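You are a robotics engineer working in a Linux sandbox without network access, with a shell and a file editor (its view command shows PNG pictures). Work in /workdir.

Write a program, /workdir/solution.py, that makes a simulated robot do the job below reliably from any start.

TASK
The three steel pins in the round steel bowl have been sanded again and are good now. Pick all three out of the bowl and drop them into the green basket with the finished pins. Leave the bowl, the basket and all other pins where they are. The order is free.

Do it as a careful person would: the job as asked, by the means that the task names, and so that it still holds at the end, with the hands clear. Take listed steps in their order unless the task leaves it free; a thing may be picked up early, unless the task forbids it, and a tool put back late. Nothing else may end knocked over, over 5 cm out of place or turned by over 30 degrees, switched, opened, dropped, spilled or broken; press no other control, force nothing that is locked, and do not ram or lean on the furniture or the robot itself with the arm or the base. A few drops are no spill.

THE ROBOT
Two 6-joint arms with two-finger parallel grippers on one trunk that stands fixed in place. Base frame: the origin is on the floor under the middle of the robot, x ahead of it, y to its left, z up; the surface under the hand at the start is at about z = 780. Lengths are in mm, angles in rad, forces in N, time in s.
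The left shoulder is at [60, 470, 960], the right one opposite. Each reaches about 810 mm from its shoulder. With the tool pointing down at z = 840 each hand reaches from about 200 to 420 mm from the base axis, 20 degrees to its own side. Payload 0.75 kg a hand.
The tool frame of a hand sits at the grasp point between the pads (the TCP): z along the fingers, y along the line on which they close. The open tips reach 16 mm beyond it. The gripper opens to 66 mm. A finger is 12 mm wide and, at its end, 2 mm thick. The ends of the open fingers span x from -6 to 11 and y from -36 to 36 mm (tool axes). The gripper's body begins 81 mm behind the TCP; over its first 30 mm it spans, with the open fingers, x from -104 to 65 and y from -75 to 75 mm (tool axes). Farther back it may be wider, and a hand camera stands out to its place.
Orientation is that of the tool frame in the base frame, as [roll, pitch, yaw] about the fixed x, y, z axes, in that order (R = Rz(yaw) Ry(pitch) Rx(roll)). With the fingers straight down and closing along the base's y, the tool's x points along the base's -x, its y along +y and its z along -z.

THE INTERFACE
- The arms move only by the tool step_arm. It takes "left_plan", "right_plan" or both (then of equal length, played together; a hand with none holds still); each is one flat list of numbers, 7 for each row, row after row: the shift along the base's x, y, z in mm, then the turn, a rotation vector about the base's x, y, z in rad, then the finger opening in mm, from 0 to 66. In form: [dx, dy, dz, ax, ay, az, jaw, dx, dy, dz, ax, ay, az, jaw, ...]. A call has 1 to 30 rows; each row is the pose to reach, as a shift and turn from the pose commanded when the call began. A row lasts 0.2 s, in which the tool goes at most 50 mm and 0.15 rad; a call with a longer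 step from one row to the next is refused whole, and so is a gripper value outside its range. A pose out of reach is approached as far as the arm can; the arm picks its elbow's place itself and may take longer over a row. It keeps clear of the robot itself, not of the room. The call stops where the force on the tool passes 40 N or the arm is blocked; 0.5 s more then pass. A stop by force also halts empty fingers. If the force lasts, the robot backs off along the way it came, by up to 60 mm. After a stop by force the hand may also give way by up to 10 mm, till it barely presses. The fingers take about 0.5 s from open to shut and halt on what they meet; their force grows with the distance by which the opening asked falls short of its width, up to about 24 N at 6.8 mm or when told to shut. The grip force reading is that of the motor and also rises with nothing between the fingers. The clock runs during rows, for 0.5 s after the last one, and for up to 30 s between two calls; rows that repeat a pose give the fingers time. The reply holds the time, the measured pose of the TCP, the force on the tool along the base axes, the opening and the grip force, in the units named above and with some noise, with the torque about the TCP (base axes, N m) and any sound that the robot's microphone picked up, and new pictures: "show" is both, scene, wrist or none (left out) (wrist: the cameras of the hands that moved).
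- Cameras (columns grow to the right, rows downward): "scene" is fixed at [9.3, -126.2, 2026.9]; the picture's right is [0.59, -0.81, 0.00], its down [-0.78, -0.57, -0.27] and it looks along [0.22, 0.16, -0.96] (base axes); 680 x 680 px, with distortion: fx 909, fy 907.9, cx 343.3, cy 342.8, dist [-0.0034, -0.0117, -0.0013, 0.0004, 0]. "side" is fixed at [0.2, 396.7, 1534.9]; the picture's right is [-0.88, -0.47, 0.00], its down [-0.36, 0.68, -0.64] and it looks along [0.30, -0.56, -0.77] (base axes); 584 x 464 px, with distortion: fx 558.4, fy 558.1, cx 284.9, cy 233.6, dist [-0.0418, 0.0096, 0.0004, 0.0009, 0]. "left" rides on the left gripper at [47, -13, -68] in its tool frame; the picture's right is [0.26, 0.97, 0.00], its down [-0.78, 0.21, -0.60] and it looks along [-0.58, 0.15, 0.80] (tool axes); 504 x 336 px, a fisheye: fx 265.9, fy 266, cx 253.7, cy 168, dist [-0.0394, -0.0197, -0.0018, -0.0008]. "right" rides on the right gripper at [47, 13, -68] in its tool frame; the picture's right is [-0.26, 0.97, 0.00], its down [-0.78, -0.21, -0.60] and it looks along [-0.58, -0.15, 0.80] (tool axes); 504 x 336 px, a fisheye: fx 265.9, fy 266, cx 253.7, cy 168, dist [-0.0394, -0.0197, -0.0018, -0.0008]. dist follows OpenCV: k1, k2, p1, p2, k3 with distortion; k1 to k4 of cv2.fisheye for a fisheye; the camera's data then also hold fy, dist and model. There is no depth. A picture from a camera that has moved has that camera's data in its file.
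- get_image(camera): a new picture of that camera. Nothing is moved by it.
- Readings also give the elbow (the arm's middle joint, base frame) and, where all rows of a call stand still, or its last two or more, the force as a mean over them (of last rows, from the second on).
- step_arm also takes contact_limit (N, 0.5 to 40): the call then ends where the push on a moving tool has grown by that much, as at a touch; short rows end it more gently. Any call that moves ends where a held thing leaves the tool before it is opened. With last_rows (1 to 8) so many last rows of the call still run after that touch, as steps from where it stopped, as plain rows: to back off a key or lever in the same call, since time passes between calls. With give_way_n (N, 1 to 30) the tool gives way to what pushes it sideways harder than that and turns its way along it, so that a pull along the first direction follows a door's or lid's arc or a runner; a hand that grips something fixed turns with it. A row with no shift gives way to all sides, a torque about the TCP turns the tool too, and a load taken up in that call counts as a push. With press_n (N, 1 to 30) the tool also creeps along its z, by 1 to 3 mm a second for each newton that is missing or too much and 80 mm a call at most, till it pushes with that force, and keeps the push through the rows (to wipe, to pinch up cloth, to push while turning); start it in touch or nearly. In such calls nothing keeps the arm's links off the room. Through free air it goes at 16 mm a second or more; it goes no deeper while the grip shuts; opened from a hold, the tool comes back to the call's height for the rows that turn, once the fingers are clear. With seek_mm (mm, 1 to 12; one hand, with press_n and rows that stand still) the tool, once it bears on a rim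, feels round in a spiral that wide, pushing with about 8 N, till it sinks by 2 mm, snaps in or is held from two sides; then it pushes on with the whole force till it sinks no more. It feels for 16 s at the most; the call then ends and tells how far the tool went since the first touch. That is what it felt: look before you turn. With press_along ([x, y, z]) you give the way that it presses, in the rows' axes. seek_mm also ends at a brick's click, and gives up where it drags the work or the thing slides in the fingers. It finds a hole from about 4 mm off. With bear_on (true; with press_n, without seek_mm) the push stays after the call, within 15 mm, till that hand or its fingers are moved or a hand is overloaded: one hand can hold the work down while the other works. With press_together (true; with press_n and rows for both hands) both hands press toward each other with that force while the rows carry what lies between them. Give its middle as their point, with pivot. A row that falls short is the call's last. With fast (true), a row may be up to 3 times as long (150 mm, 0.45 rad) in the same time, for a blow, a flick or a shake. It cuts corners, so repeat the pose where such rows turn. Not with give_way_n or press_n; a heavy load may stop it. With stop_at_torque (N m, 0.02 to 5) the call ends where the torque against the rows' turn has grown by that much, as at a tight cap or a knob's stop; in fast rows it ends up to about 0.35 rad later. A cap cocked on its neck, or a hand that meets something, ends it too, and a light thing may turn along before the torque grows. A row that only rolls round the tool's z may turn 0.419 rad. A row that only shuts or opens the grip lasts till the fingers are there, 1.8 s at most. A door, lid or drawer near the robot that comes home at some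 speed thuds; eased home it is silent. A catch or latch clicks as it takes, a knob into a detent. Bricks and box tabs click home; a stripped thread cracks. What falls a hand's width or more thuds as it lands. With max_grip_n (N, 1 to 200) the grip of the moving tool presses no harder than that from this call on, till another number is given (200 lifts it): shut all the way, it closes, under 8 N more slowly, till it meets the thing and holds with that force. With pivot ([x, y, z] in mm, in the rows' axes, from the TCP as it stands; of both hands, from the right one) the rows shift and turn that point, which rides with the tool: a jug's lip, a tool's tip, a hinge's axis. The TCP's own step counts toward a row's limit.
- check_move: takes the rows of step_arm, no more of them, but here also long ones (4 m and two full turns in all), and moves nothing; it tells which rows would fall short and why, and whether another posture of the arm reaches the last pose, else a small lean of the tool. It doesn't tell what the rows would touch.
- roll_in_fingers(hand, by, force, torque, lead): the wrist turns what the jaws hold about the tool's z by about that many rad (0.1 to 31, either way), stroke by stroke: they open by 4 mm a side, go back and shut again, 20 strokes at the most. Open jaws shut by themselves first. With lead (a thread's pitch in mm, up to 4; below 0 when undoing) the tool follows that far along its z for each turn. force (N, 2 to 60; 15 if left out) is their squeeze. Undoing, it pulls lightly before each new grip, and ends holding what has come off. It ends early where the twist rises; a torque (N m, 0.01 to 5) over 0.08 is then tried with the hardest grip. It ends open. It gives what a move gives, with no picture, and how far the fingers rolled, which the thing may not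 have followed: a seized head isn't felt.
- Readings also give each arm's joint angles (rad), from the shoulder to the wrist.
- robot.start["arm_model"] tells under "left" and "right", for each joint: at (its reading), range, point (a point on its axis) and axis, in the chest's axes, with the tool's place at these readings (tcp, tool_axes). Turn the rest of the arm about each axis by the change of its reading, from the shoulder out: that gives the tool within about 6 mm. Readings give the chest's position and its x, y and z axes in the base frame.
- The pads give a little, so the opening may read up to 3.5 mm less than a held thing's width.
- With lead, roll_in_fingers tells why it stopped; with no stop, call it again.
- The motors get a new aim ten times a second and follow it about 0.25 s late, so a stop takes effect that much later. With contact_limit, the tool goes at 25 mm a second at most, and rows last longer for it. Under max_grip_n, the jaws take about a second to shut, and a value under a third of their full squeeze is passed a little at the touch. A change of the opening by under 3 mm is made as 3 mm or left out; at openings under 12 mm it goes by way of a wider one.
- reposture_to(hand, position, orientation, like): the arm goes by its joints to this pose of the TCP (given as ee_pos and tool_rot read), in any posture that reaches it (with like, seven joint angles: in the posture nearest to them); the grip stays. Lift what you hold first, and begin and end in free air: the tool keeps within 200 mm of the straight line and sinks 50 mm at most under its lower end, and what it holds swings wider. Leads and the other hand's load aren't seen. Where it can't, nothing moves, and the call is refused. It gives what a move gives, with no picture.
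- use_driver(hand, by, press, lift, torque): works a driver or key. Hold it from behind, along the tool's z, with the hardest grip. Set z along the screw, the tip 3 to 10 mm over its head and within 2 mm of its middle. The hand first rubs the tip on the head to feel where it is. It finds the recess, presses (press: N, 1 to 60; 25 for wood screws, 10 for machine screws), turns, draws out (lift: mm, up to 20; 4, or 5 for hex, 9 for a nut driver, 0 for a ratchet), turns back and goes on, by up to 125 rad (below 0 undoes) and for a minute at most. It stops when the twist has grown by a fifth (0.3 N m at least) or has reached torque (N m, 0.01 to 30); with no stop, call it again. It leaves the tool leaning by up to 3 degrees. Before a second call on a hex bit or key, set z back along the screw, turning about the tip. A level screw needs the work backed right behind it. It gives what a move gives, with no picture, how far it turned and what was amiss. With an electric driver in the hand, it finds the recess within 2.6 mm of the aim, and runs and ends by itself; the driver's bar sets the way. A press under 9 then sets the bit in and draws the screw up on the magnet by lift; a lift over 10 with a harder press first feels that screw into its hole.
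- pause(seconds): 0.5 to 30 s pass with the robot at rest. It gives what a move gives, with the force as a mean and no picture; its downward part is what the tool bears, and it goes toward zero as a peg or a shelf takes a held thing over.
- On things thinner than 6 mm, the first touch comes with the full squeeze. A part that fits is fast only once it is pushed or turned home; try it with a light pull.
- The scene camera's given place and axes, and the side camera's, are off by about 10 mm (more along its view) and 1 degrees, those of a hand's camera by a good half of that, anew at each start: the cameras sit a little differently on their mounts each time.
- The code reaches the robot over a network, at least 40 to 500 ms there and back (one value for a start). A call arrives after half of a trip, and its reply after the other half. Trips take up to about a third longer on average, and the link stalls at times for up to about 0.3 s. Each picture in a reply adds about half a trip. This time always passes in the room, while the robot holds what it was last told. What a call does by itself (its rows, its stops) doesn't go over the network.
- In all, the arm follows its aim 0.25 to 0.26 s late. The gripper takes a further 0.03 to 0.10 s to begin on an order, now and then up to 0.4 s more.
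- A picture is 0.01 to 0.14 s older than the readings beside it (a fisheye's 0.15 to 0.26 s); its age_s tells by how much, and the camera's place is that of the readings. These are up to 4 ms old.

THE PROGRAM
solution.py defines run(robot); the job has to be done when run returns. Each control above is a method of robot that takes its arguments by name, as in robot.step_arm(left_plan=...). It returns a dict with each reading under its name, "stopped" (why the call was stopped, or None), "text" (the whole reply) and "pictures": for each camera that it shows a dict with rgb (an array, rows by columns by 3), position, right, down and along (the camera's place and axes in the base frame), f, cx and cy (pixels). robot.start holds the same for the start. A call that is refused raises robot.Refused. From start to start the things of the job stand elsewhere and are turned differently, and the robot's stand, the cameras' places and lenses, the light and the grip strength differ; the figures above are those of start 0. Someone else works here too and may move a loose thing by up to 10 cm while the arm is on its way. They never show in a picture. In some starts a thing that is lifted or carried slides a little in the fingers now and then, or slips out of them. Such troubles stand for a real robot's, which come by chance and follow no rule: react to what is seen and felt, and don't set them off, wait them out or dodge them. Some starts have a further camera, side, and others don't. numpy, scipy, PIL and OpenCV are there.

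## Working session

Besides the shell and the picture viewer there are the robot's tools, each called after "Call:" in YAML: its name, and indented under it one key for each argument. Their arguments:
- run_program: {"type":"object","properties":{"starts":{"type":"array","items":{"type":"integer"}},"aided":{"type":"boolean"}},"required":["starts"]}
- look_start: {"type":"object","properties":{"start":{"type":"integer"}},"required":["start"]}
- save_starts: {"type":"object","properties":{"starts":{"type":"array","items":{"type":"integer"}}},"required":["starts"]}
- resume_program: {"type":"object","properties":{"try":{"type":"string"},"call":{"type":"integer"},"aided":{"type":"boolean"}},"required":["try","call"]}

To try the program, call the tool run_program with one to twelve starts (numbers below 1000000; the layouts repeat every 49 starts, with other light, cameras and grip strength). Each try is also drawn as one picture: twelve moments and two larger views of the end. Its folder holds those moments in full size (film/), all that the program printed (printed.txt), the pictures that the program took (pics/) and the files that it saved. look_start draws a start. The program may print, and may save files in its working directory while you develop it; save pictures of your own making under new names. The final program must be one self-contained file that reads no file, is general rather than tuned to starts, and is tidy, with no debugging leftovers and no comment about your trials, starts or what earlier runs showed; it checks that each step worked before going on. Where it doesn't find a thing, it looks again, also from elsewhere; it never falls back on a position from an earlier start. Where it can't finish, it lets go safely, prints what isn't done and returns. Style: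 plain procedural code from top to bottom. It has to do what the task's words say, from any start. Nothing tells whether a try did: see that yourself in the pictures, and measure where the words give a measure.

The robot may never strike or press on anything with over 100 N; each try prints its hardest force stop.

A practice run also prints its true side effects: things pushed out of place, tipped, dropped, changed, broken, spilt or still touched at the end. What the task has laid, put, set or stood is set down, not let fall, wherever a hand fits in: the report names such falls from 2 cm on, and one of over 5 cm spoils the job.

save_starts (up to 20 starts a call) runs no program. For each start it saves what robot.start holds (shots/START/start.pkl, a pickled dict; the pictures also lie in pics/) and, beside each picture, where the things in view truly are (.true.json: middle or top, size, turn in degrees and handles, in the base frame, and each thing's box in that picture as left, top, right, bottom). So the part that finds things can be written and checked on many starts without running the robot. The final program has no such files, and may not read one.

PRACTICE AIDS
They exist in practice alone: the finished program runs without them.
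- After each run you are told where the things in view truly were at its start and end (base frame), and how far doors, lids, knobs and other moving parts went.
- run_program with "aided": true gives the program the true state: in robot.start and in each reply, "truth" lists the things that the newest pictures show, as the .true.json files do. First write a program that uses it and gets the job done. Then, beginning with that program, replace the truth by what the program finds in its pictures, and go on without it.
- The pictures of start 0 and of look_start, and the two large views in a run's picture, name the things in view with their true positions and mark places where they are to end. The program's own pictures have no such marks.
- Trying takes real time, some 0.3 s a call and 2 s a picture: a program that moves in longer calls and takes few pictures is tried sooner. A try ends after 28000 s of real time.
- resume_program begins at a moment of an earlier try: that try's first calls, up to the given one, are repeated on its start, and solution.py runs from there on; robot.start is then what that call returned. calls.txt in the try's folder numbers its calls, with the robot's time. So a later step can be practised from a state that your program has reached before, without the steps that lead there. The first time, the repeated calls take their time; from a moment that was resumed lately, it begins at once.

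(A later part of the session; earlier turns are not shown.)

Call:
run_program:
  starts: [39,40,41,42,43,44,45,46,47,48]

```text
start 39: the program ran to its end; ended at 151 s after 91 calls; force stops 0; side effects: none; picture: runs/024_start39/film.png
truly, at the start (base frame, mm): rejected pin middle [296.0, -52.0, 788.0], turned -82.0 degrees; green basket middle [483.0, 207.0, 817.0], turned 81.0 degrees; rejected pin middle [310.0, -57.0, 788.0], turned 95.0 degrees; rejected pin middle [324.0, -55.0, 788.0], turned -96.0 degrees; steel bowl middle [310.0, -55.0, 809.0], turned -90.0 degrees; rough pin middle [366.0, -125.0, 784.0], turned -156.0 degrees; rough pin middle [352.0, -191.0, 784.0], turned 62.0 degrees; rough pin middle [357.0, -207.0, 788.0], turned -153.0 degrees; rough pin middle [389.0, -209.0, 795.0], turned -165.0 degrees; rough pin middle [403.0, -184.0, 793.0], turned 30.0 degrees; rough pin middle [415.0, -195.0, 800.0], turned -138.0 degrees; rough pin middle [393.0, -218.0, 796.0], turned -170.0 degrees; rough pin middle [388.0, -186.0, 784.0], turned -9.0 degrees; rough pin middle [376.0, -204.0, 784.0], turned -32.0 degrees; rough pin middle [412.0, -191.0, 792.0], turned 56.0 degrees; rough pin middle [402.0, -162.0, 784.0], turned 36.0 degrees
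truly, at the end (base frame, mm): rejected pin middle [362.0, 167.0, 787.0], turned -112.0 degrees; green basket middle [483.0, 207.0, 817.0], turned 81.0 degrees; rejected pin middle [423.0, 170.0, 787.0], turned 63.0 degrees; rejected pin middle [391.0, 162.0, 787.0], turned -114.0 degrees; on-off key middle [289.0, 519.0, 817.0], slid to -0.0 (shut 0.0, open 2.0); tare key middle [282.0, 555.0, 817.0], slid to -0.0 (shut 0.0, open 2.0); sanding sponge middle [305.0, -322.0, 793.0]; parts scale middle [342.0, 587.0, 802.0], turned -80.0 degrees; rough pin middle [390.0, -331.0, 784.0], turned 125.0 degrees; rough pin middle [429.0, -385.0, 784.0], turned 35.0 degrees; rough pin middle [388.0, -315.0, 784.0], turned -47.0 degrees; pink rag middle [359.0, -590.0, 783.0], its own corners [[305.0, -546.0, 781.0], [303.0, -551.0, 783.0], [304.0, -553.0, 784.0], [307.0, -548.0, 787.0]], 27% lying open; rough pin middle [371.0, -293.0, 784.0], turned 83.0 degrees; rough pin middle [418.0, -329.0, 784.0], turned 59.0 degrees; rough pin middle [393.0, -303.0, 784.0], turned 128.0 degrees; rough pin middle [415.0, -318.0, 784.0], turned 47.0 degrees
truly, parts that move: on-off key slides from 0 (shut) to 2 (open) mm: -0 at the start, -0 to -0 on the way, -0 at the end; tare key slides from 0 (shut) to 2 (open) mm: -0 at the start, -0 to -0 on the way, -0 at the end
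Done: all three pins are in the basket.

start 40: the program ran to its end; ended at 132 s after 92 calls; force stops 0; side effects: none; picture: runs/024_start40/film.png
truly, at the start (base frame, mm): rejected pin middle [296.0, -102.0, 788.0], turned -82.0 degrees; green basket middle [448.0, 163.0, 817.0], turned 89.0 degrees; rejected pin middle [310.0, -107.0, 788.0], turned 95.0 degrees; rejected pin middle [324.0, -105.0, 788.0], turned -96.0 degrees; steel bowl middle [310.0, -105.0, 809.0], turned -90.0 degrees; rough pin middle [366.0, -175.0, 784.0], turned -156.0 degrees; finished pin middle [429.0, 129.0, 787.0], turned 93.0 degrees; rough pin middle [352.0, -241.0, 784.0], turned 62.0 degrees; rough pin middle [403.0, -234.0, 793.0], turned 30.0 degrees; rough pin middle [357.0, -257.0, 788.0], turned -153.0 degrees; rough pin middle [402.0, -212.0, 784.0], turned 36.0 degrees; rough pin middle [415.0, -246.0, 800.0], turned -138.0 degrees; rough pin middle [389.0, -259.0, 795.0], turned -165.0 degrees; rough pin middle [388.0, -236.0, 784.0], turned -9.0 degrees; rough pin middle [443.0, -202.0, 797.0], turned 99.0 degrees; rough pin middle [412.0, -241.0, 792.0], turned 56.0 degrees
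truly, at the end (base frame, mm): rejected pin middle [356.0, 126.0, 787.0], turned -115.0 degrees; green basket middle [448.0, 163.0, 817.0], turned 89.0 degrees; rejected pin middle [388.0, 126.0, 787.0], turned 62.0 degrees; rejected pin middle [341.0, 132.0, 787.0], turned -114.0 degrees; on-off key middle [289.0, 469.0, 817.0], slid to -0.0 (shut 0.0, open 2.0); tare key middle [282.0, 505.0, 817.0], slid to -0.0 (shut 0.0, open 2.0); sanding sponge middle [305.0, -372.0, 793.0]; parts scale middle [342.0, 537.0, 802.0], turned -80.0 degrees; rough pin middle [390.0, -381.0, 784.0], turned 125.0 degrees; rough pin middle [371.0, -343.0, 784.0], turned 83.0 degrees; rough pin middle [388.0, -365.0, 784.0], turned -47.0 degrees; rough pin middle [393.0, -353.0, 784.0], turned 128.0 degrees; rough pin middle [429.0, -435.0, 784.0], turned 35.0 degrees; rough pin middle [418.0, -380.0, 784.0], turned 59.0 degrees; rough pin middle [415.0, -368.0, 784.0], turned 47.0 degrees; rough pin middle [412.0, -344.0, 784.0], turned 80.0 degrees
truly, parts that move: on-off key slides from 0 (shut) to 2 (open) mm: -0 at the start, -0 to -0 on the way, -0 at the end; tare key slides from 0 (shut) to 2 (open) mm: -0 at the start, -0 to -0 on the way, -0 at the end
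Done: all three pins are in the basket.

start 41: the program ran to its end; ended at 158 s after 92 calls; force stops 0; side effects: none; picture: runs/024_start41/film.png
truly, at the start (base frame, mm): rejected pin middle [296.0, -102.0, 788.0], turned -82.0 degrees; green basket middle [424.0, 143.0, 817.0], turned 81.0 degrees; rejected pin middle [310.0, -107.0, 788.0], turned 95.0 degrees; rejected pin middle [324.0, -105.0, 788.0], turned -96.0 degrees; rough pin middle [415.0, -246.0, 800.0], turned -138.0 degrees; rough pin middle [389.0, -259.0, 795.0], turned -165.0 degrees; rough pin middle [392.0, -268.0, 796.0], turned -170.0 degrees; rough pin middle [403.0, -234.0, 793.0], turned 30.0 degrees; rough pin middle [421.0, -258.0, 797.0], turned -93.0 degrees; rough pin middle [409.0, -258.0, 793.0], turned -72.0 degrees; rough pin middle [428.0, -249.0, 798.0], turned 120.0 degrees; rough pin middle [357.0, -257.0, 788.0], turned -153.0 degrees; rough pin middle [412.0, -241.0, 792.0], turned 56.0 degrees; rough pin middle [393.0, -263.0, 789.0], turned 113.0 degrees; rough pin middle [352.0, -241.0, 784.0], turned 62.0 degrees; rough pin middle [450.0, -233.0, 799.0], turned -2.0 degrees
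truly, at the end (base frame, mm): rejected pin middle [319.0, 118.0, 787.0], turned -114.0 degrees; green basket middle [424.0, 143.0, 817.0], turned 81.0 degrees; rejected pin middle [359.0, 115.0, 787.0], turned 63.0 degrees; rejected pin middle [338.0, 116.0, 787.0], turned -116.0 degrees; on-off key middle [289.0, 469.0, 817.0], slid to -0.0 (shut 0.0, open 2.0); tare key middle [282.0, 505.0, 817.0], slid to -0.0 (shut 0.0, open 2.0); sanding sponge middle [305.0, -372.0, 793.0]; parts scale middle [342.0, 537.0, 802.0], turned -80.0 degrees; rough pin middle [390.0, -381.0, 784.0], turned 125.0 degrees; rough pin middle [371.0, -343.0, 784.0], turned 83.0 degrees; rough pin middle [388.0, -365.0, 784.0], turned -47.0 degrees; rough pin middle [393.0, -353.0, 784.0], turned 128.0 degrees; rough pin middle [429.0, -435.0, 784.0], turned 35.0 degrees; rough pin middle [418.0, -380.0, 784.0], turned 59.0 degrees; rough pin middle [415.0, -368.0, 784.0], turned 47.0 degrees; rough pin middle [412.0, -344.0, 784.0], turned 80.0 degrees
truly, parts that move: on-off key slides from 0 (shut) to 2 (open) mm: -0 at the start, -0 to -0 on the way, -0 at the end; tare key slides from 0 (shut) to 2 (open) mm: -0 at the start, -0 to -0 on the way, -0 at the end
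Done: all three pins are in the basket.

start 42: the program ran to its end; ended at 142 s after 94 calls; force stops 0; side effects: none; picture: runs/024_start42/film.png
truly, at the start (base frame, mm): rejected pin middle [296.0, -102.0, 788.0], turned -82.0 degrees; green basket middle [494.0, 175.0, 817.0], turned 89.0 degrees; rejected pin middle [310.0, -107.0, 788.0], turned 95.0 degrees; rejected pin middle [324.0, -105.0, 788.0], turned -96.0 degrees; steel bowl middle [310.0, -105.0, 809.0], turned -90.0 degrees; rough pin middle [366.0, -175.0, 784.0], turned -156.0 degrees; rough pin middle [403.0, -234.0, 793.0], turned 30.0 degrees; finished pin middle [475.0, 141.0, 787.0], turned 93.0 degrees; rough pin middle [352.0, -241.0, 784.0], turned 62.0 degrees; rough pin middle [415.0, -245.0, 800.0], turned -138.0 degrees; rough pin middle [389.0, -259.0, 795.0], turned -165.0 degrees; rough pin middle [402.0, -212.0, 784.0], turned 36.0 degrees; rough pin middle [357.0, -257.0, 788.0], turned -153.0 degrees; rough pin middle [443.0, -202.0, 797.0], turned 99.0 degrees; open pin bag middle [558.0, -119.0, 881.0]; rough pin middle [388.0, -236.0, 784.0], turned -9.0 degrees
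truly, at the end (base frame, mm): rejected pin middle [432.0, 113.0, 787.0], turned -122.0 degrees; green basket middle [494.0, 175.0, 817.0], turned 89.0 degrees; rejected pin middle [411.0, 123.0, 787.0], turned 59.0 degrees; rejected pin middle [392.0, 134.0, 787.0], turned -118.0 degrees; on-off key middle [289.0, 469.0, 817.0], slid to -0.0 (shut 0.0, open 2.0); tare key middle [282.0, 505.0, 817.0], slid to -0.0 (shut 0.0, open 2.0); sanding sponge middle [305.0, -372.0, 793.0]; parts scale middle [342.0, 537.0, 802.0], turned -80.0 degrees; rough pin middle [390.0, -381.0, 784.0], turned 125.0 degrees; rough pin middle [371.0, -343.0, 784.0], turned 83.0 degrees; rough pin middle [388.0, -365.0, 784.0], turned -47.0 degrees; rough pin middle [393.0, -353.0, 784.0], turned 128.0 degrees; rough pin middle [429.0, -435.0, 784.0], turned 35.0 degrees; rough pin middle [418.0, -379.0, 784.0], turned 59.0 degrees; rough pin middle [415.0, -368.0, 784.0], turned 47.0 degrees; rough pin middle [412.0, -344.0, 784.0], turned 80.0 degrees
truly, parts that move: on-off key slides from 0 (shut) to 2 (open) mm: -0 at the start, -0 to -0 on the way, -0 at the end; tare key slides from 0 (shut) to 2 (open) mm: -0 at the start, -0 to -0 on the way, -0 at the end
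Done: all three pins are in the basket.

start 43: the program ran to its end; ended at 144 s after 90 calls; force stops 0; side effects: none; picture: runs/024_start43/film.png
truly, at the start (base frame, mm): rejected pin middle [296.0, -102.0, 788.0], turned -82.0 degrees; green basket middle [491.0, 130.0, 817.0], turned -89.0 degrees; rejected pin middle [310.0, -107.0, 788.0], turned 95.0 degrees; rejected pin middle [324.0, -105.0, 788.0], turned -96.0 degrees; rough pin middle [389.0, -259.0, 795.0], turned -165.0 degrees; rough pin middle [393.0, -268.0, 796.0], turned -170.0 degrees; rough pin middle [415.0, -245.0, 800.0], turned -138.0 degrees; rough pin middle [357.0, -257.0, 788.0], turned -153.0 degrees; rough pin middle [403.0, -234.0, 793.0], turned 30.0 degrees; rough pin middle [409.0, -258.0, 793.0], turned -72.0 degrees; rough pin middle [422.0, -258.0, 797.0], turned -93.0 degrees; rough pin middle [428.0, -249.0, 798.0], turned 120.0 degrees; rough pin middle [352.0, -241.0, 784.0], turned 62.0 degrees; rough pin middle [393.0, -263.0, 789.0], turned 113.0 degrees; rough pin middle [381.0, -270.0, 787.0], turned 20.0 degrees; rough pin middle [412.0, -241.0, 792.0], turned 56.0 degrees
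truly, at the end (base frame, mm): rejected pin middle [380.0, 90.0, 787.0], turned -122.0 degrees; green basket middle [491.0, 130.0, 817.0], turned -89.0 degrees; rejected pin middle [412.0, 96.0, 787.0], turned 56.0 degrees; rejected pin middle [396.0, 91.0, 787.0], turned -123.0 degrees; on-off key middle [289.0, 469.0, 817.0], slid to -0.0 (shut 0.0, open 2.0); tare key middle [282.0, 505.0, 817.0], slid to -0.0 (shut 0.0, open 2.0); sanding sponge middle [305.0, -372.0, 793.0]; parts scale middle [342.0, 537.0, 802.0], turned -80.0 degrees; rough pin middle [390.0, -381.0, 784.0], turned 125.0 degrees; rough pin middle [388.0, -365.0, 784.0], turned -47.0 degrees; rough pin middle [371.0, -343.0, 784.0], turned 83.0 degrees; rough pin middle [393.0, -353.0, 784.0], turned 128.0 degrees; rough pin middle [429.0, -435.0, 784.0], turned 35.0 degrees; rough pin middle [418.0, -379.0, 784.0], turned 59.0 degrees; rough pin middle [415.0, -368.0, 784.0], turned 47.0 degrees; rough pin middle [412.0, -344.0, 784.0], turned 80.0 degrees
truly, parts that move: on-off key slides from 0 (shut) to 2 (open) mm: -0 at the start, -0 to -0 on the way, -0 at the end; tare key slides from 0 (shut) to 2 (open) mm: -0 at the start, -0 to -0 on the way, -0 at the end
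Done: all three pins are in the basket.

start 44: the program ran to its end; ended at 157 s after 92 calls; force stops 0; side effects: none; picture: runs/024_start44/film.png
truly, at the start (base frame, mm): rejected pin middle [346.0, -52.0, 788.0], turned -82.0 degrees; green basket middle [560.0, 202.0, 817.0], turned 92.0 degrees; rejected pin middle [360.0, -57.0, 788.0], turned 95.0 degrees; rejected pin middle [374.0, -55.0, 788.0], turned -96.0 degrees; steel bowl middle [360.0, -55.0, 809.0], turned -90.0 degrees; finished pin middle [543.0, 167.0, 787.0], turned 96.0 degrees; rough pin middle [416.0, -125.0, 784.0], turned -156.0 degrees; rough pin middle [402.0, -191.0, 784.0], turned 62.0 degrees; rough pin middle [407.0, -207.0, 788.0], turned -153.0 degrees; finished pin middle [553.0, 224.0, 787.0], turned 39.0 degrees; rough pin middle [410.0, -219.0, 784.0], turned -146.0 degrees; finished pin middle [570.0, 178.0, 787.0], turned 172.0 degrees; rough pin middle [439.0, -209.0, 795.0], turned -165.0 degrees; rough pin middle [426.0, -204.0, 784.0], turned -32.0 degrees; rough pin middle [453.0, -184.0, 793.0], turned 30.0 degrees; rough pin middle [438.0, -186.0, 784.0], turned -9.0 degrees
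truly, at the end (base frame, mm): rejected pin middle [447.0, 135.0, 787.0], turned -123.0 degrees; green basket middle [560.0, 202.0, 817.0], turned 92.0 degrees; rejected pin middle [484.0, 145.0, 787.0], turned 56.0 degrees; rejected pin middle [450.0, 169.0, 787.0], turned -122.0 degrees; on-off key middle [339.0, 519.0, 817.0], slid to -0.0 (shut 0.0, open 2.0); tare key middle [332.0, 555.0, 817.0], slid to -0.0 (shut 0.0, open 2.0); sanding sponge middle [355.0, -322.0, 793.0]; parts scale middle [392.0, 587.0, 802.0], turned -80.0 degrees; rough pin middle [440.0, -331.0, 784.0], turned 125.0 degrees; pink rag middle [408.0, -590.0, 783.0], its own corners [[355.0, -546.0, 781.0], [353.0, -551.0, 783.0], [354.0, -553.0, 784.0], [356.0, -548.0, 787.0]], 27% lying open; rough pin middle [438.0, -315.0, 784.0], turned -47.0 degrees; rough pin middle [421.0, -293.0, 784.0], turned 83.0 degrees; rough pin middle [479.0, -385.0, 784.0], turned 35.0 degrees; rough pin middle [443.0, -303.0, 784.0], turned 128.0 degrees; rough pin middle [468.0, -330.0, 784.0], turned 59.0 degrees; rough pin middle [465.0, -318.0, 784.0], turned 47.0 degrees
truly, parts that move: on-off key slides from 0 (shut) to 2 (open) mm: -0 at the start, -0 to -0 on the way, -0 at the end; tare key slides from 0 (shut) to 2 (open) mm: -0 at the start, -0 to -0 on the way, -0 at the end
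Done: all three pins are in the basket.

start 45: the program ran to its end; ended at 127 s after 92 calls; force stops 0; side effects: none; picture: runs/024_start45/film.png
truly, at the start (base frame, mm): rejected pin middle [296.0, -102.0, 788.0], turned -82.0 degrees; green basket middle [385.0, 162.0, 817.0], turned -92.0 degrees; rejected pin middle [310.0, -107.0, 788.0], turned 95.0 degrees; rejected pin middle [324.0, -105.0, 788.0], turned -96.0 degrees; finished pin middle [369.0, 116.0, 787.0], turned 11.0 degrees; steel bowl middle [310.0, -105.0, 809.0], turned -90.0 degrees; finished pin middle [390.0, 139.0, 787.0], turned -146.0 degrees; finished pin middle [377.0, 186.0, 787.0], turned -12.0 degrees; rough pin middle [366.0, -175.0, 784.0], turned -156.0 degrees; rough pin middle [352.0, -241.0, 784.0], turned 62.0 degrees; rough pin middle [403.0, -234.0, 793.0], turned 30.0 degrees; open pin bag middle [558.0, -119.0, 881.0]; rough pin middle [415.0, -246.0, 800.0], turned -138.0 degrees; rough pin middle [357.0, -257.0, 788.0], turned -153.0 degrees; rough pin middle [389.0, -259.0, 795.0], turned -165.0 degrees; rough pin middle [402.0, -212.0, 784.0], turned 36.0 degrees
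truly, at the end (base frame, mm): rejected pin middle [291.0, 131.0, 787.0], turned -112.0 degrees; green basket middle [385.0, 162.0, 817.0], turned -92.0 degrees; rejected pin middle [316.0, 130.0, 787.0], turned 67.0 degrees; rejected pin middle [340.0, 127.0, 787.0], turned -116.0 degrees; on-off key middle [289.0, 469.0, 817.0], slid to -0.0 (shut 0.0, open 2.0); tare key middle [282.0, 505.0, 817.0], slid to -0.0 (shut 0.0, open 2.0); sanding sponge middle [305.0, -372.0, 793.0]; parts scale middle [342.0, 537.0, 802.0], turned -80.0 degrees; rough pin middle [390.0, -381.0, 784.0], turned 125.0 degrees; rough pin middle [371.0, -343.0, 784.0], turned 83.0 degrees; rough pin middle [388.0, -365.0, 784.0], turned -47.0 degrees; rough pin middle [393.0, -353.0, 784.0], turned 128.0 degrees; rough pin middle [429.0, -435.0, 784.0], turned 35.0 degrees; rough pin middle [418.0, -380.0, 784.0], turned 59.0 degrees; rough pin middle [415.0, -368.0, 784.0], turned 47.0 degrees; rough pin middle [412.0, -344.0, 784.0], turned 80.0 degrees
truly, parts that move: on-off key slides from 0 (shut) to 2 (open) mm: -0 at the start, -0 to -0 on the way, -0 at the end; tare key slides from 0 (shut) to 2 (open) mm: -0 at the start, -0 to -0 on the way, -0 at the end
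Done: all three pins are in the basket.

start 46: the program ran to its end; ended at 128 s after 92 calls; force stops 0; side effects: none; picture: runs/024_start46/film.png
truly, at the start (base frame, mm): rejected pin middle [296.0, -152.0, 788.0], turned -82.0 degrees; green basket middle [464.0, 72.0, 817.0], turned 93.0 degrees; rejected pin middle [310.0, -157.0, 788.0], turned 95.0 degrees; rejected pin middle [324.0, -155.0, 788.0], turned -96.0 degrees; finished pin middle [447.0, 37.0, 787.0], turned 97.0 degrees; finished pin middle [457.0, 94.0, 787.0], turned 39.0 degrees; finished pin middle [474.0, 48.0, 787.0], turned 173.0 degrees; rough pin middle [392.0, -318.0, 796.0], turned -170.0 degrees; rough pin middle [414.0, -343.0, 791.0], turned 60.0 degrees; rough pin middle [425.0, -380.0, 791.0], turned 178.0 degrees; rough pin middle [425.0, -353.0, 791.0], turned -148.0 degrees; rough pin middle [389.0, -309.0, 795.0], turned -165.0 degrees; finished pin middle [476.0, 119.0, 787.0], turned -164.0 degrees; rough pin middle [415.0, -296.0, 800.0], turned -138.0 degrees; rough pin middle [421.0, -308.0, 797.0], turned -93.0 degrees; rough pin middle [394.0, -349.0, 789.0], turned -104.0 degrees
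truly, at the end (base frame, mm): rejected pin middle [367.0, 31.0, 787.0], turned -121.0 degrees; green basket middle [464.0, 72.0, 817.0], turned 93.0 degrees; rejected pin middle [420.0, 28.0, 787.0], turned 55.0 degrees; rejected pin middle [392.0, 30.0, 787.0], turned -123.0 degrees; tare key middle [282.0, 455.0, 817.0], slid to -0.0 (shut 0.0, open 2.0); on-off key middle [289.0, 419.0, 817.0], slid to -0.0 (shut 0.0, open 2.0); sanding sponge middle [305.0, -422.0, 793.0]; parts scale middle [342.0, 487.0, 802.0], turned -80.0 degrees; rough pin middle [371.0, -393.0, 784.0], turned 83.0 degrees; rough pin middle [388.0, -415.0, 784.0], turned -47.0 degrees; rough pin middle [390.0, -431.0, 784.0], turned 125.0 degrees; rough pin middle [393.0, -403.0, 784.0], turned 128.0 degrees; rough pin middle [398.0, -379.0, 784.0], turned -161.0 degrees; rough pin middle [389.0, -360.0, 784.0], turned -79.0 degrees; rough pin middle [415.0, -418.0, 784.0], turned 47.0 degrees; rough pin middle [377.0, -339.0, 784.0], turned 9.0 degrees
truly, parts that move: tare key slides from 0 (shut) to 2 (open) mm: -0 at the start, -0 to -0 on the way, -0 at the end; on-off key slides from 0 (shut) to 2 (open) mm: -0 at the start, -0 to -0 on the way, -0 at the end
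Done: all three pins are in the basket.

start 47: the program ran to its end; ended at 129 s after 89 calls; force stops 0; side effects: none; picture: runs/024_start47/film.png
truly, at the start (base frame, mm): rejected pin middle [296.0, -152.0, 788.0], turned -82.0 degrees; green basket middle [368.0, 163.0, 817.0], turned -171.0 degrees; rejected pin middle [310.0, -157.0, 788.0], turned 95.0 degrees; rejected pin middle [324.0, -155.0, 788.0], turned -96.0 degrees; finished pin middle [347.0, 153.0, 787.0], turned 136.0 degrees; finished pin middle [320.0, 169.0, 787.0], turned -67.0 degrees; finished pin middle [405.0, 151.0, 787.0], turned -167.0 degrees; finished pin middle [390.0, 176.0, 787.0], turned -90.0 degrees; rough pin middle [389.0, -309.0, 795.0], turned -165.0 degrees; rough pin middle [392.0, -318.0, 796.0], turned -170.0 degrees; rough pin middle [357.0, -307.0, 788.0], turned -153.0 degrees; steel bowl middle [310.0, -155.0, 809.0], turned -90.0 degrees; rough pin middle [415.0, -296.0, 800.0], turned -138.0 degrees; rough pin middle [352.0, -291.0, 784.0], turned 62.0 degrees; rough pin middle [403.0, -284.0, 793.0], turned 30.0 degrees; rough pin middle [409.0, -308.0, 793.0], turned -72.0 degrees
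truly, at the end (base frame, mm): rejected pin middle [343.0, 52.0, 787.0], turned -119.0 degrees; green basket middle [368.0, 163.0, 817.0], turned -171.0 degrees; rejected pin middle [389.0, 63.0, 787.0], turned 58.0 degrees; rejected pin middle [361.0, 53.0, 787.0], turned -121.0 degrees; on-off key middle [289.0, 419.0, 817.0], slid to -0.0 (shut 0.0, open 2.0); tare key middle [282.0, 455.0, 817.0], slid to -0.0 (shut 0.0, open 2.0); sanding sponge middle [305.0, -422.0, 793.0]; parts scale middle [342.0, 487.0, 802.0], turned -80.0 degrees; rough pin middle [371.0, -393.0, 784.0], turned 83.0 degrees; rough pin middle [388.0, -415.0, 784.0], turned -47.0 degrees; rough pin middle [390.0, -431.0, 784.0], turned 125.0 degrees; rough pin middle [393.0, -403.0, 784.0], turned 128.0 degrees; rough pin middle [398.0, -379.0, 784.0], turned -161.0 degrees; rough pin middle [389.0, -360.0, 784.0], turned -79.0 degrees; rough pin middle [415.0, -418.0, 784.0], turned 47.0 degrees; rough pin middle [377.0, -339.0, 784.0], turned 9.0 degrees
truly, parts that move: on-off key slides from 0 (shut) to 2 (open) mm: -0 at the start, -0 to -0 on the way, -0 at the end; tare key slides from 0 (shut) to 2 (open) mm: -0 at the start, -0 to -0 on the way, -0 at the end
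Done: all three pins are in the basket.

start 48: the program ran to its end; ended at 157 s after 91 calls; force stops 0; side effects: none; picture: runs/024_start48/film.png
truly, at the start (base frame, mm): rejected pin middle [296.0, -102.0, 788.0], turned -82.0 degrees; green basket middle [445.0, 160.0, 817.0], turned -93.0 degrees; rejected pin middle [310.0, -107.0, 788.0], turned 95.0 degrees; rejected pin middle [324.0, -105.0, 788.0], turned -96.0 degrees; rough pin middle [415.0, -245.0, 800.0], turned -138.0 degrees; rough pin middle [393.0, -268.0, 796.0], turned -170.0 degrees; rough pin middle [389.0, -259.0, 795.0], turned -165.0 degrees; rough pin middle [422.0, -258.0, 797.0], turned -93.0 degrees; rough pin middle [428.0, -249.0, 798.0], turned 120.0 degrees; rough pin middle [409.0, -258.0, 793.0], turned -72.0 degrees; rough pin middle [403.0, -234.0, 793.0], turned 30.0 degrees; rough pin middle [450.0, -233.0, 799.0], turned -2.0 degrees; rough pin middle [412.0, -241.0, 792.0], turned 56.0 degrees; rough pin middle [393.0, -263.0, 789.0], turned 113.0 degrees; rough pin middle [439.0, -227.0, 796.0], turned 30.0 degrees; rough pin middle [381.0, -270.0, 787.0], turned 20.0 degrees
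truly, at the end (base frame, mm): rejected pin middle [349.0, 124.0, 787.0], turned -115.0 degrees; green basket middle [445.0, 160.0, 817.0], turned -93.0 degrees; rejected pin middle [378.0, 123.0, 787.0], turned 63.0 degrees; rejected pin middle [333.0, 134.0, 787.0], turned -113.0 degrees; on-off key middle [289.0, 469.0, 817.0], slid to -0.0 (shut 0.0, open 2.0); tare key middle [282.0, 505.0, 817.0], slid to -0.0 (shut 0.0, open 2.0); sanding sponge middle [305.0, -372.0, 793.0]; parts scale middle [342.0, 537.0, 802.0], turned -80.0 degrees; rough pin middle [390.0, -381.0, 784.0], turned 125.0 degrees; rough pin middle [371.0, -343.0, 784.0], turned 83.0 degrees; rough pin middle [388.0, -365.0, 784.0], turned -47.0 degrees; rough pin middle [393.0, -353.0, 784.0], turned 128.0 degrees; rough pin middle [429.0, -435.0, 784.0], turned 35.0 degrees; rough pin middle [418.0, -379.0, 784.0], turned 59.0 degrees; rough pin middle [415.0, -368.0, 784.0], turned 47.0 degrees; rough pin middle [412.0, -344.0, 784.0], turned 80.0 degrees
truly, parts that move: on-off key slides from 0 (shut) to 2 (open) mm: -0 at the start, -0 to -0 on the way, -0 at the end; tare key slides from 0 (shut) to 2 (open) mm: -0 at the start, -0 to -0 on the way, -0 at the end
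Done: all three pins are in the basket.
```

```bash
cd /workdir && python3 - <<'EOF'
import numpy as np
G={}; exec(open('solution.py').read(),G)
D={39:((483,207,81),[(362,167),(423,170),(391,162)]),40:((448,163,89),[(356,126),(388,126),(341,132)]),
41:((424,143,81),[(319,118),(359,115),(338,116)]),42:((494,175,89),[(432,113),(411,123),(392,134)]),
43:((491,130,-89),[(380,90),(412,96),(396,91)]),44:((560,202,92),[(447,135),(484,145),(450,169)]),
45:((385,162,-92),[(291,131),(316,130),(340,127)]),46:((464,72,93),[(367,31),(420,28),(392,30)]),
47:((368,163,-171),[(343,52),(389,63),(361,53)]),48:((445,160,-93),[(349,124),(378,123),(333,134)])}
for s,(b,P) in D.items():
    basket={'centre':np.array([b[0],b[1],852.]),'angle':np.radians(b[2]+90)}
    print(s,'mm inside the rim:',[int(G['inset_of'](np.array([x,y,787.]),basket)) for x,y in P])
EOF
cmp solution.py final_v3.py && echo unchanged; cat runs/024_start*/printed.txt | sort | uniq -c; grep -nE "#|\"\"\"" solution.py | grep -iE "start [0-9]|trial|try [0-9]|run [0-9]|debug|TODO|earlier" ; sed -n 1,60p solution.py
```

```text
39 mm inside the rim: [55, 68, 55]
40 mm inside the rim: [75, 75, 70]
41 mm inside the rim: [72, 76, 73]
42 mm inside the rim: [50, 60, 71]
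43 mm inside the rim: [65, 81, 76]
44 mm inside the rim: [50, 59, 65]
45 mm inside the rim: [79, 79, 77]
46 mm inside the rim: [77, 72, 75]
47 mm inside the rim: [71, 74, 69]
48 mm inside the rim: [73, 73, 66]
unchanged
     10 Done: all three pins are in the basket.
426:    """The pin shapes on the table, clear of bowl and basket, that a fixed camera's earlier picture lacks."""
"""Pick the three pins out of the steel bowl and drop them into the green basket.

A fixed camera finds the bowl and the basket. The hand's camera is calibrated on
its own fingers and on the bowl's rim, and then guides the fingertips to each pin.
The grip tells whether a pin is held, and the pins in the basket are counted after each drop.
Lengths are in mm and angles in rad; places are in the base frame as the arm reads it.
"""
from itertools import chain, combinations, islice, product

import cv2
import numpy as np
from scipy.ndimage import map_coordinates
from scipy.optimize import least_squares, minimize
from scipy.spatial.distance import cdist
from scipy.spatial.transform import Rotation

# The things of the job.
PIN_COUNT = 3
PIN_HALF_LENGTH = 16.0
PIN_AXIS_HEIGHT = 4.0
TABLE_Z = 780.0
BAR_HEIGHT = 33.0           # the red bar between bowl and basket
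BOWL_RADIUS = 79.0          # outer edge of the rim
BOWL_HEIGHT = 55.5          # that edge above the table
BOWL_DEPTH = 52.0           # from that edge down to the floor
BASKET_HALF = np.array([177.0, 114.0])
BASKET_CORNER = 60.0
BASKET_HEIGHT = 72.0
BASKET_DEPTH = 69.0
# Walls: heights from the rim's edge, and how far inside that edge the inner and the outer face lie there.
BOWL_WALL = ([-52.0, -25.0, -10.0, -4.0], [43.0, 22.0, 14.0, 10.0], [38.0, 15.0, 7.0, 0.0])
BASKET_WALL = ([-69.0, -18.0, -12.0], [45.0, 25.0, 22.0], [24.0, 10.0, 0.0])

# The squares of the table that are searched for the bowl and for the basket: middle and half width.
BOWL_SEARCH = (np.array([350.0, -100.0, TABLE_Z + BOWL_HEIGHT]), 250.0)
BASKET_SEARCH = (np.array([450.0, 120.0, TABLE_Z + BASKET_HEIGHT]), 300.0)

# The hand, in tool axes.
TIP = np.array([3.5, 0.0, 16.0])    # midway between the fingertips
FINGER_OUTLINE = np.array([[14.5, 15.1, -15.0], [8.4, 0.4, 16.7], [-1.4, -0.1, 15.5], [-11.1, 2.6, -10.9]])
WRIST_TO_TCP = 200.0
WRIST_REACH = 576.0                 # from the shoulder, with the elbow still a little bent
EASY_REACH = 700.0                  # of the fingertips, with the hand leaning no more than halfway
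WIDE_OPEN = 66.0

CLEAR_Z = TABLE_Z + BASKET_HEIGHT + 42.0    # fingertips at this height pass over bowl and basket
UP = np.array([0.0, 0.0, 1.0])
FLAT = np.array([1.0, 1.0, 0.0])


# ---------------------------------------------------------------- geometry

def turn(vector):
    return Rotation.from_rotvec(vector).as_matrix()


def direction(angle):
    return np.array([np.cos(angle), np.sin(angle), 0.0])
```

View /workdir/runs/024_start44/film.png

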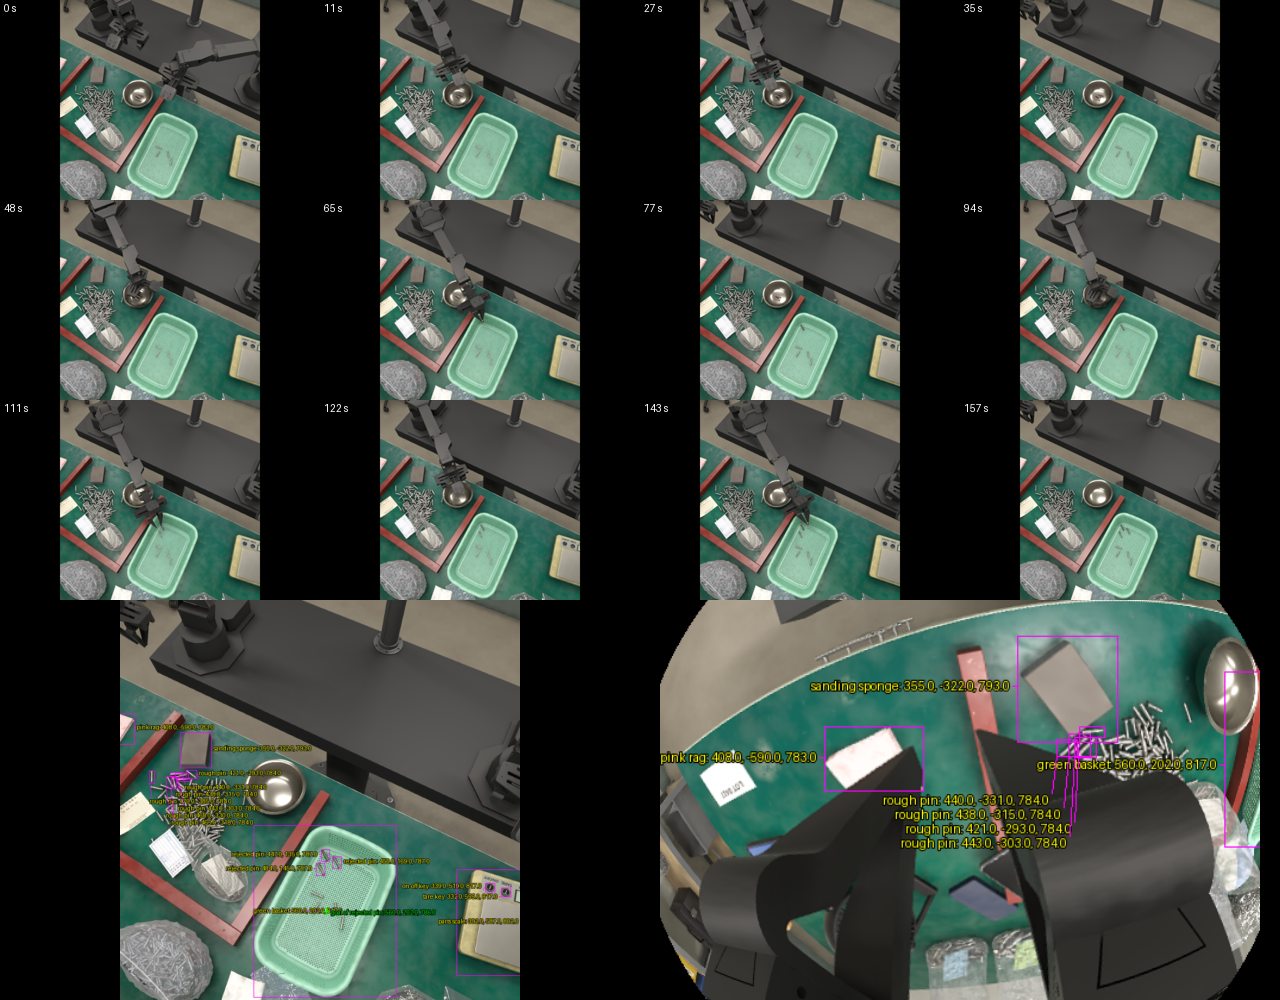

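View /workdir/runs/024_start47/film.png

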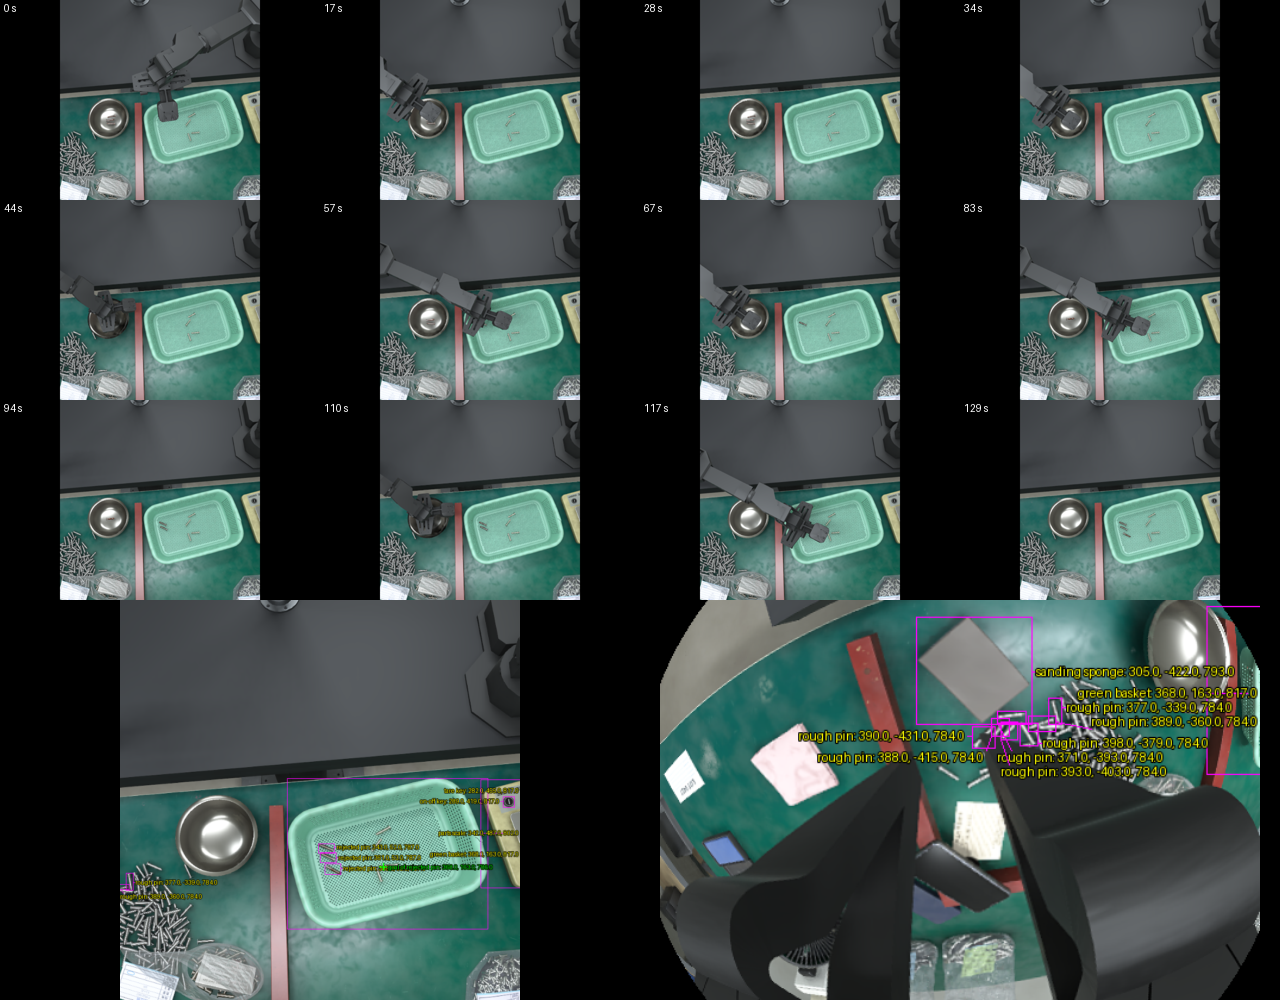

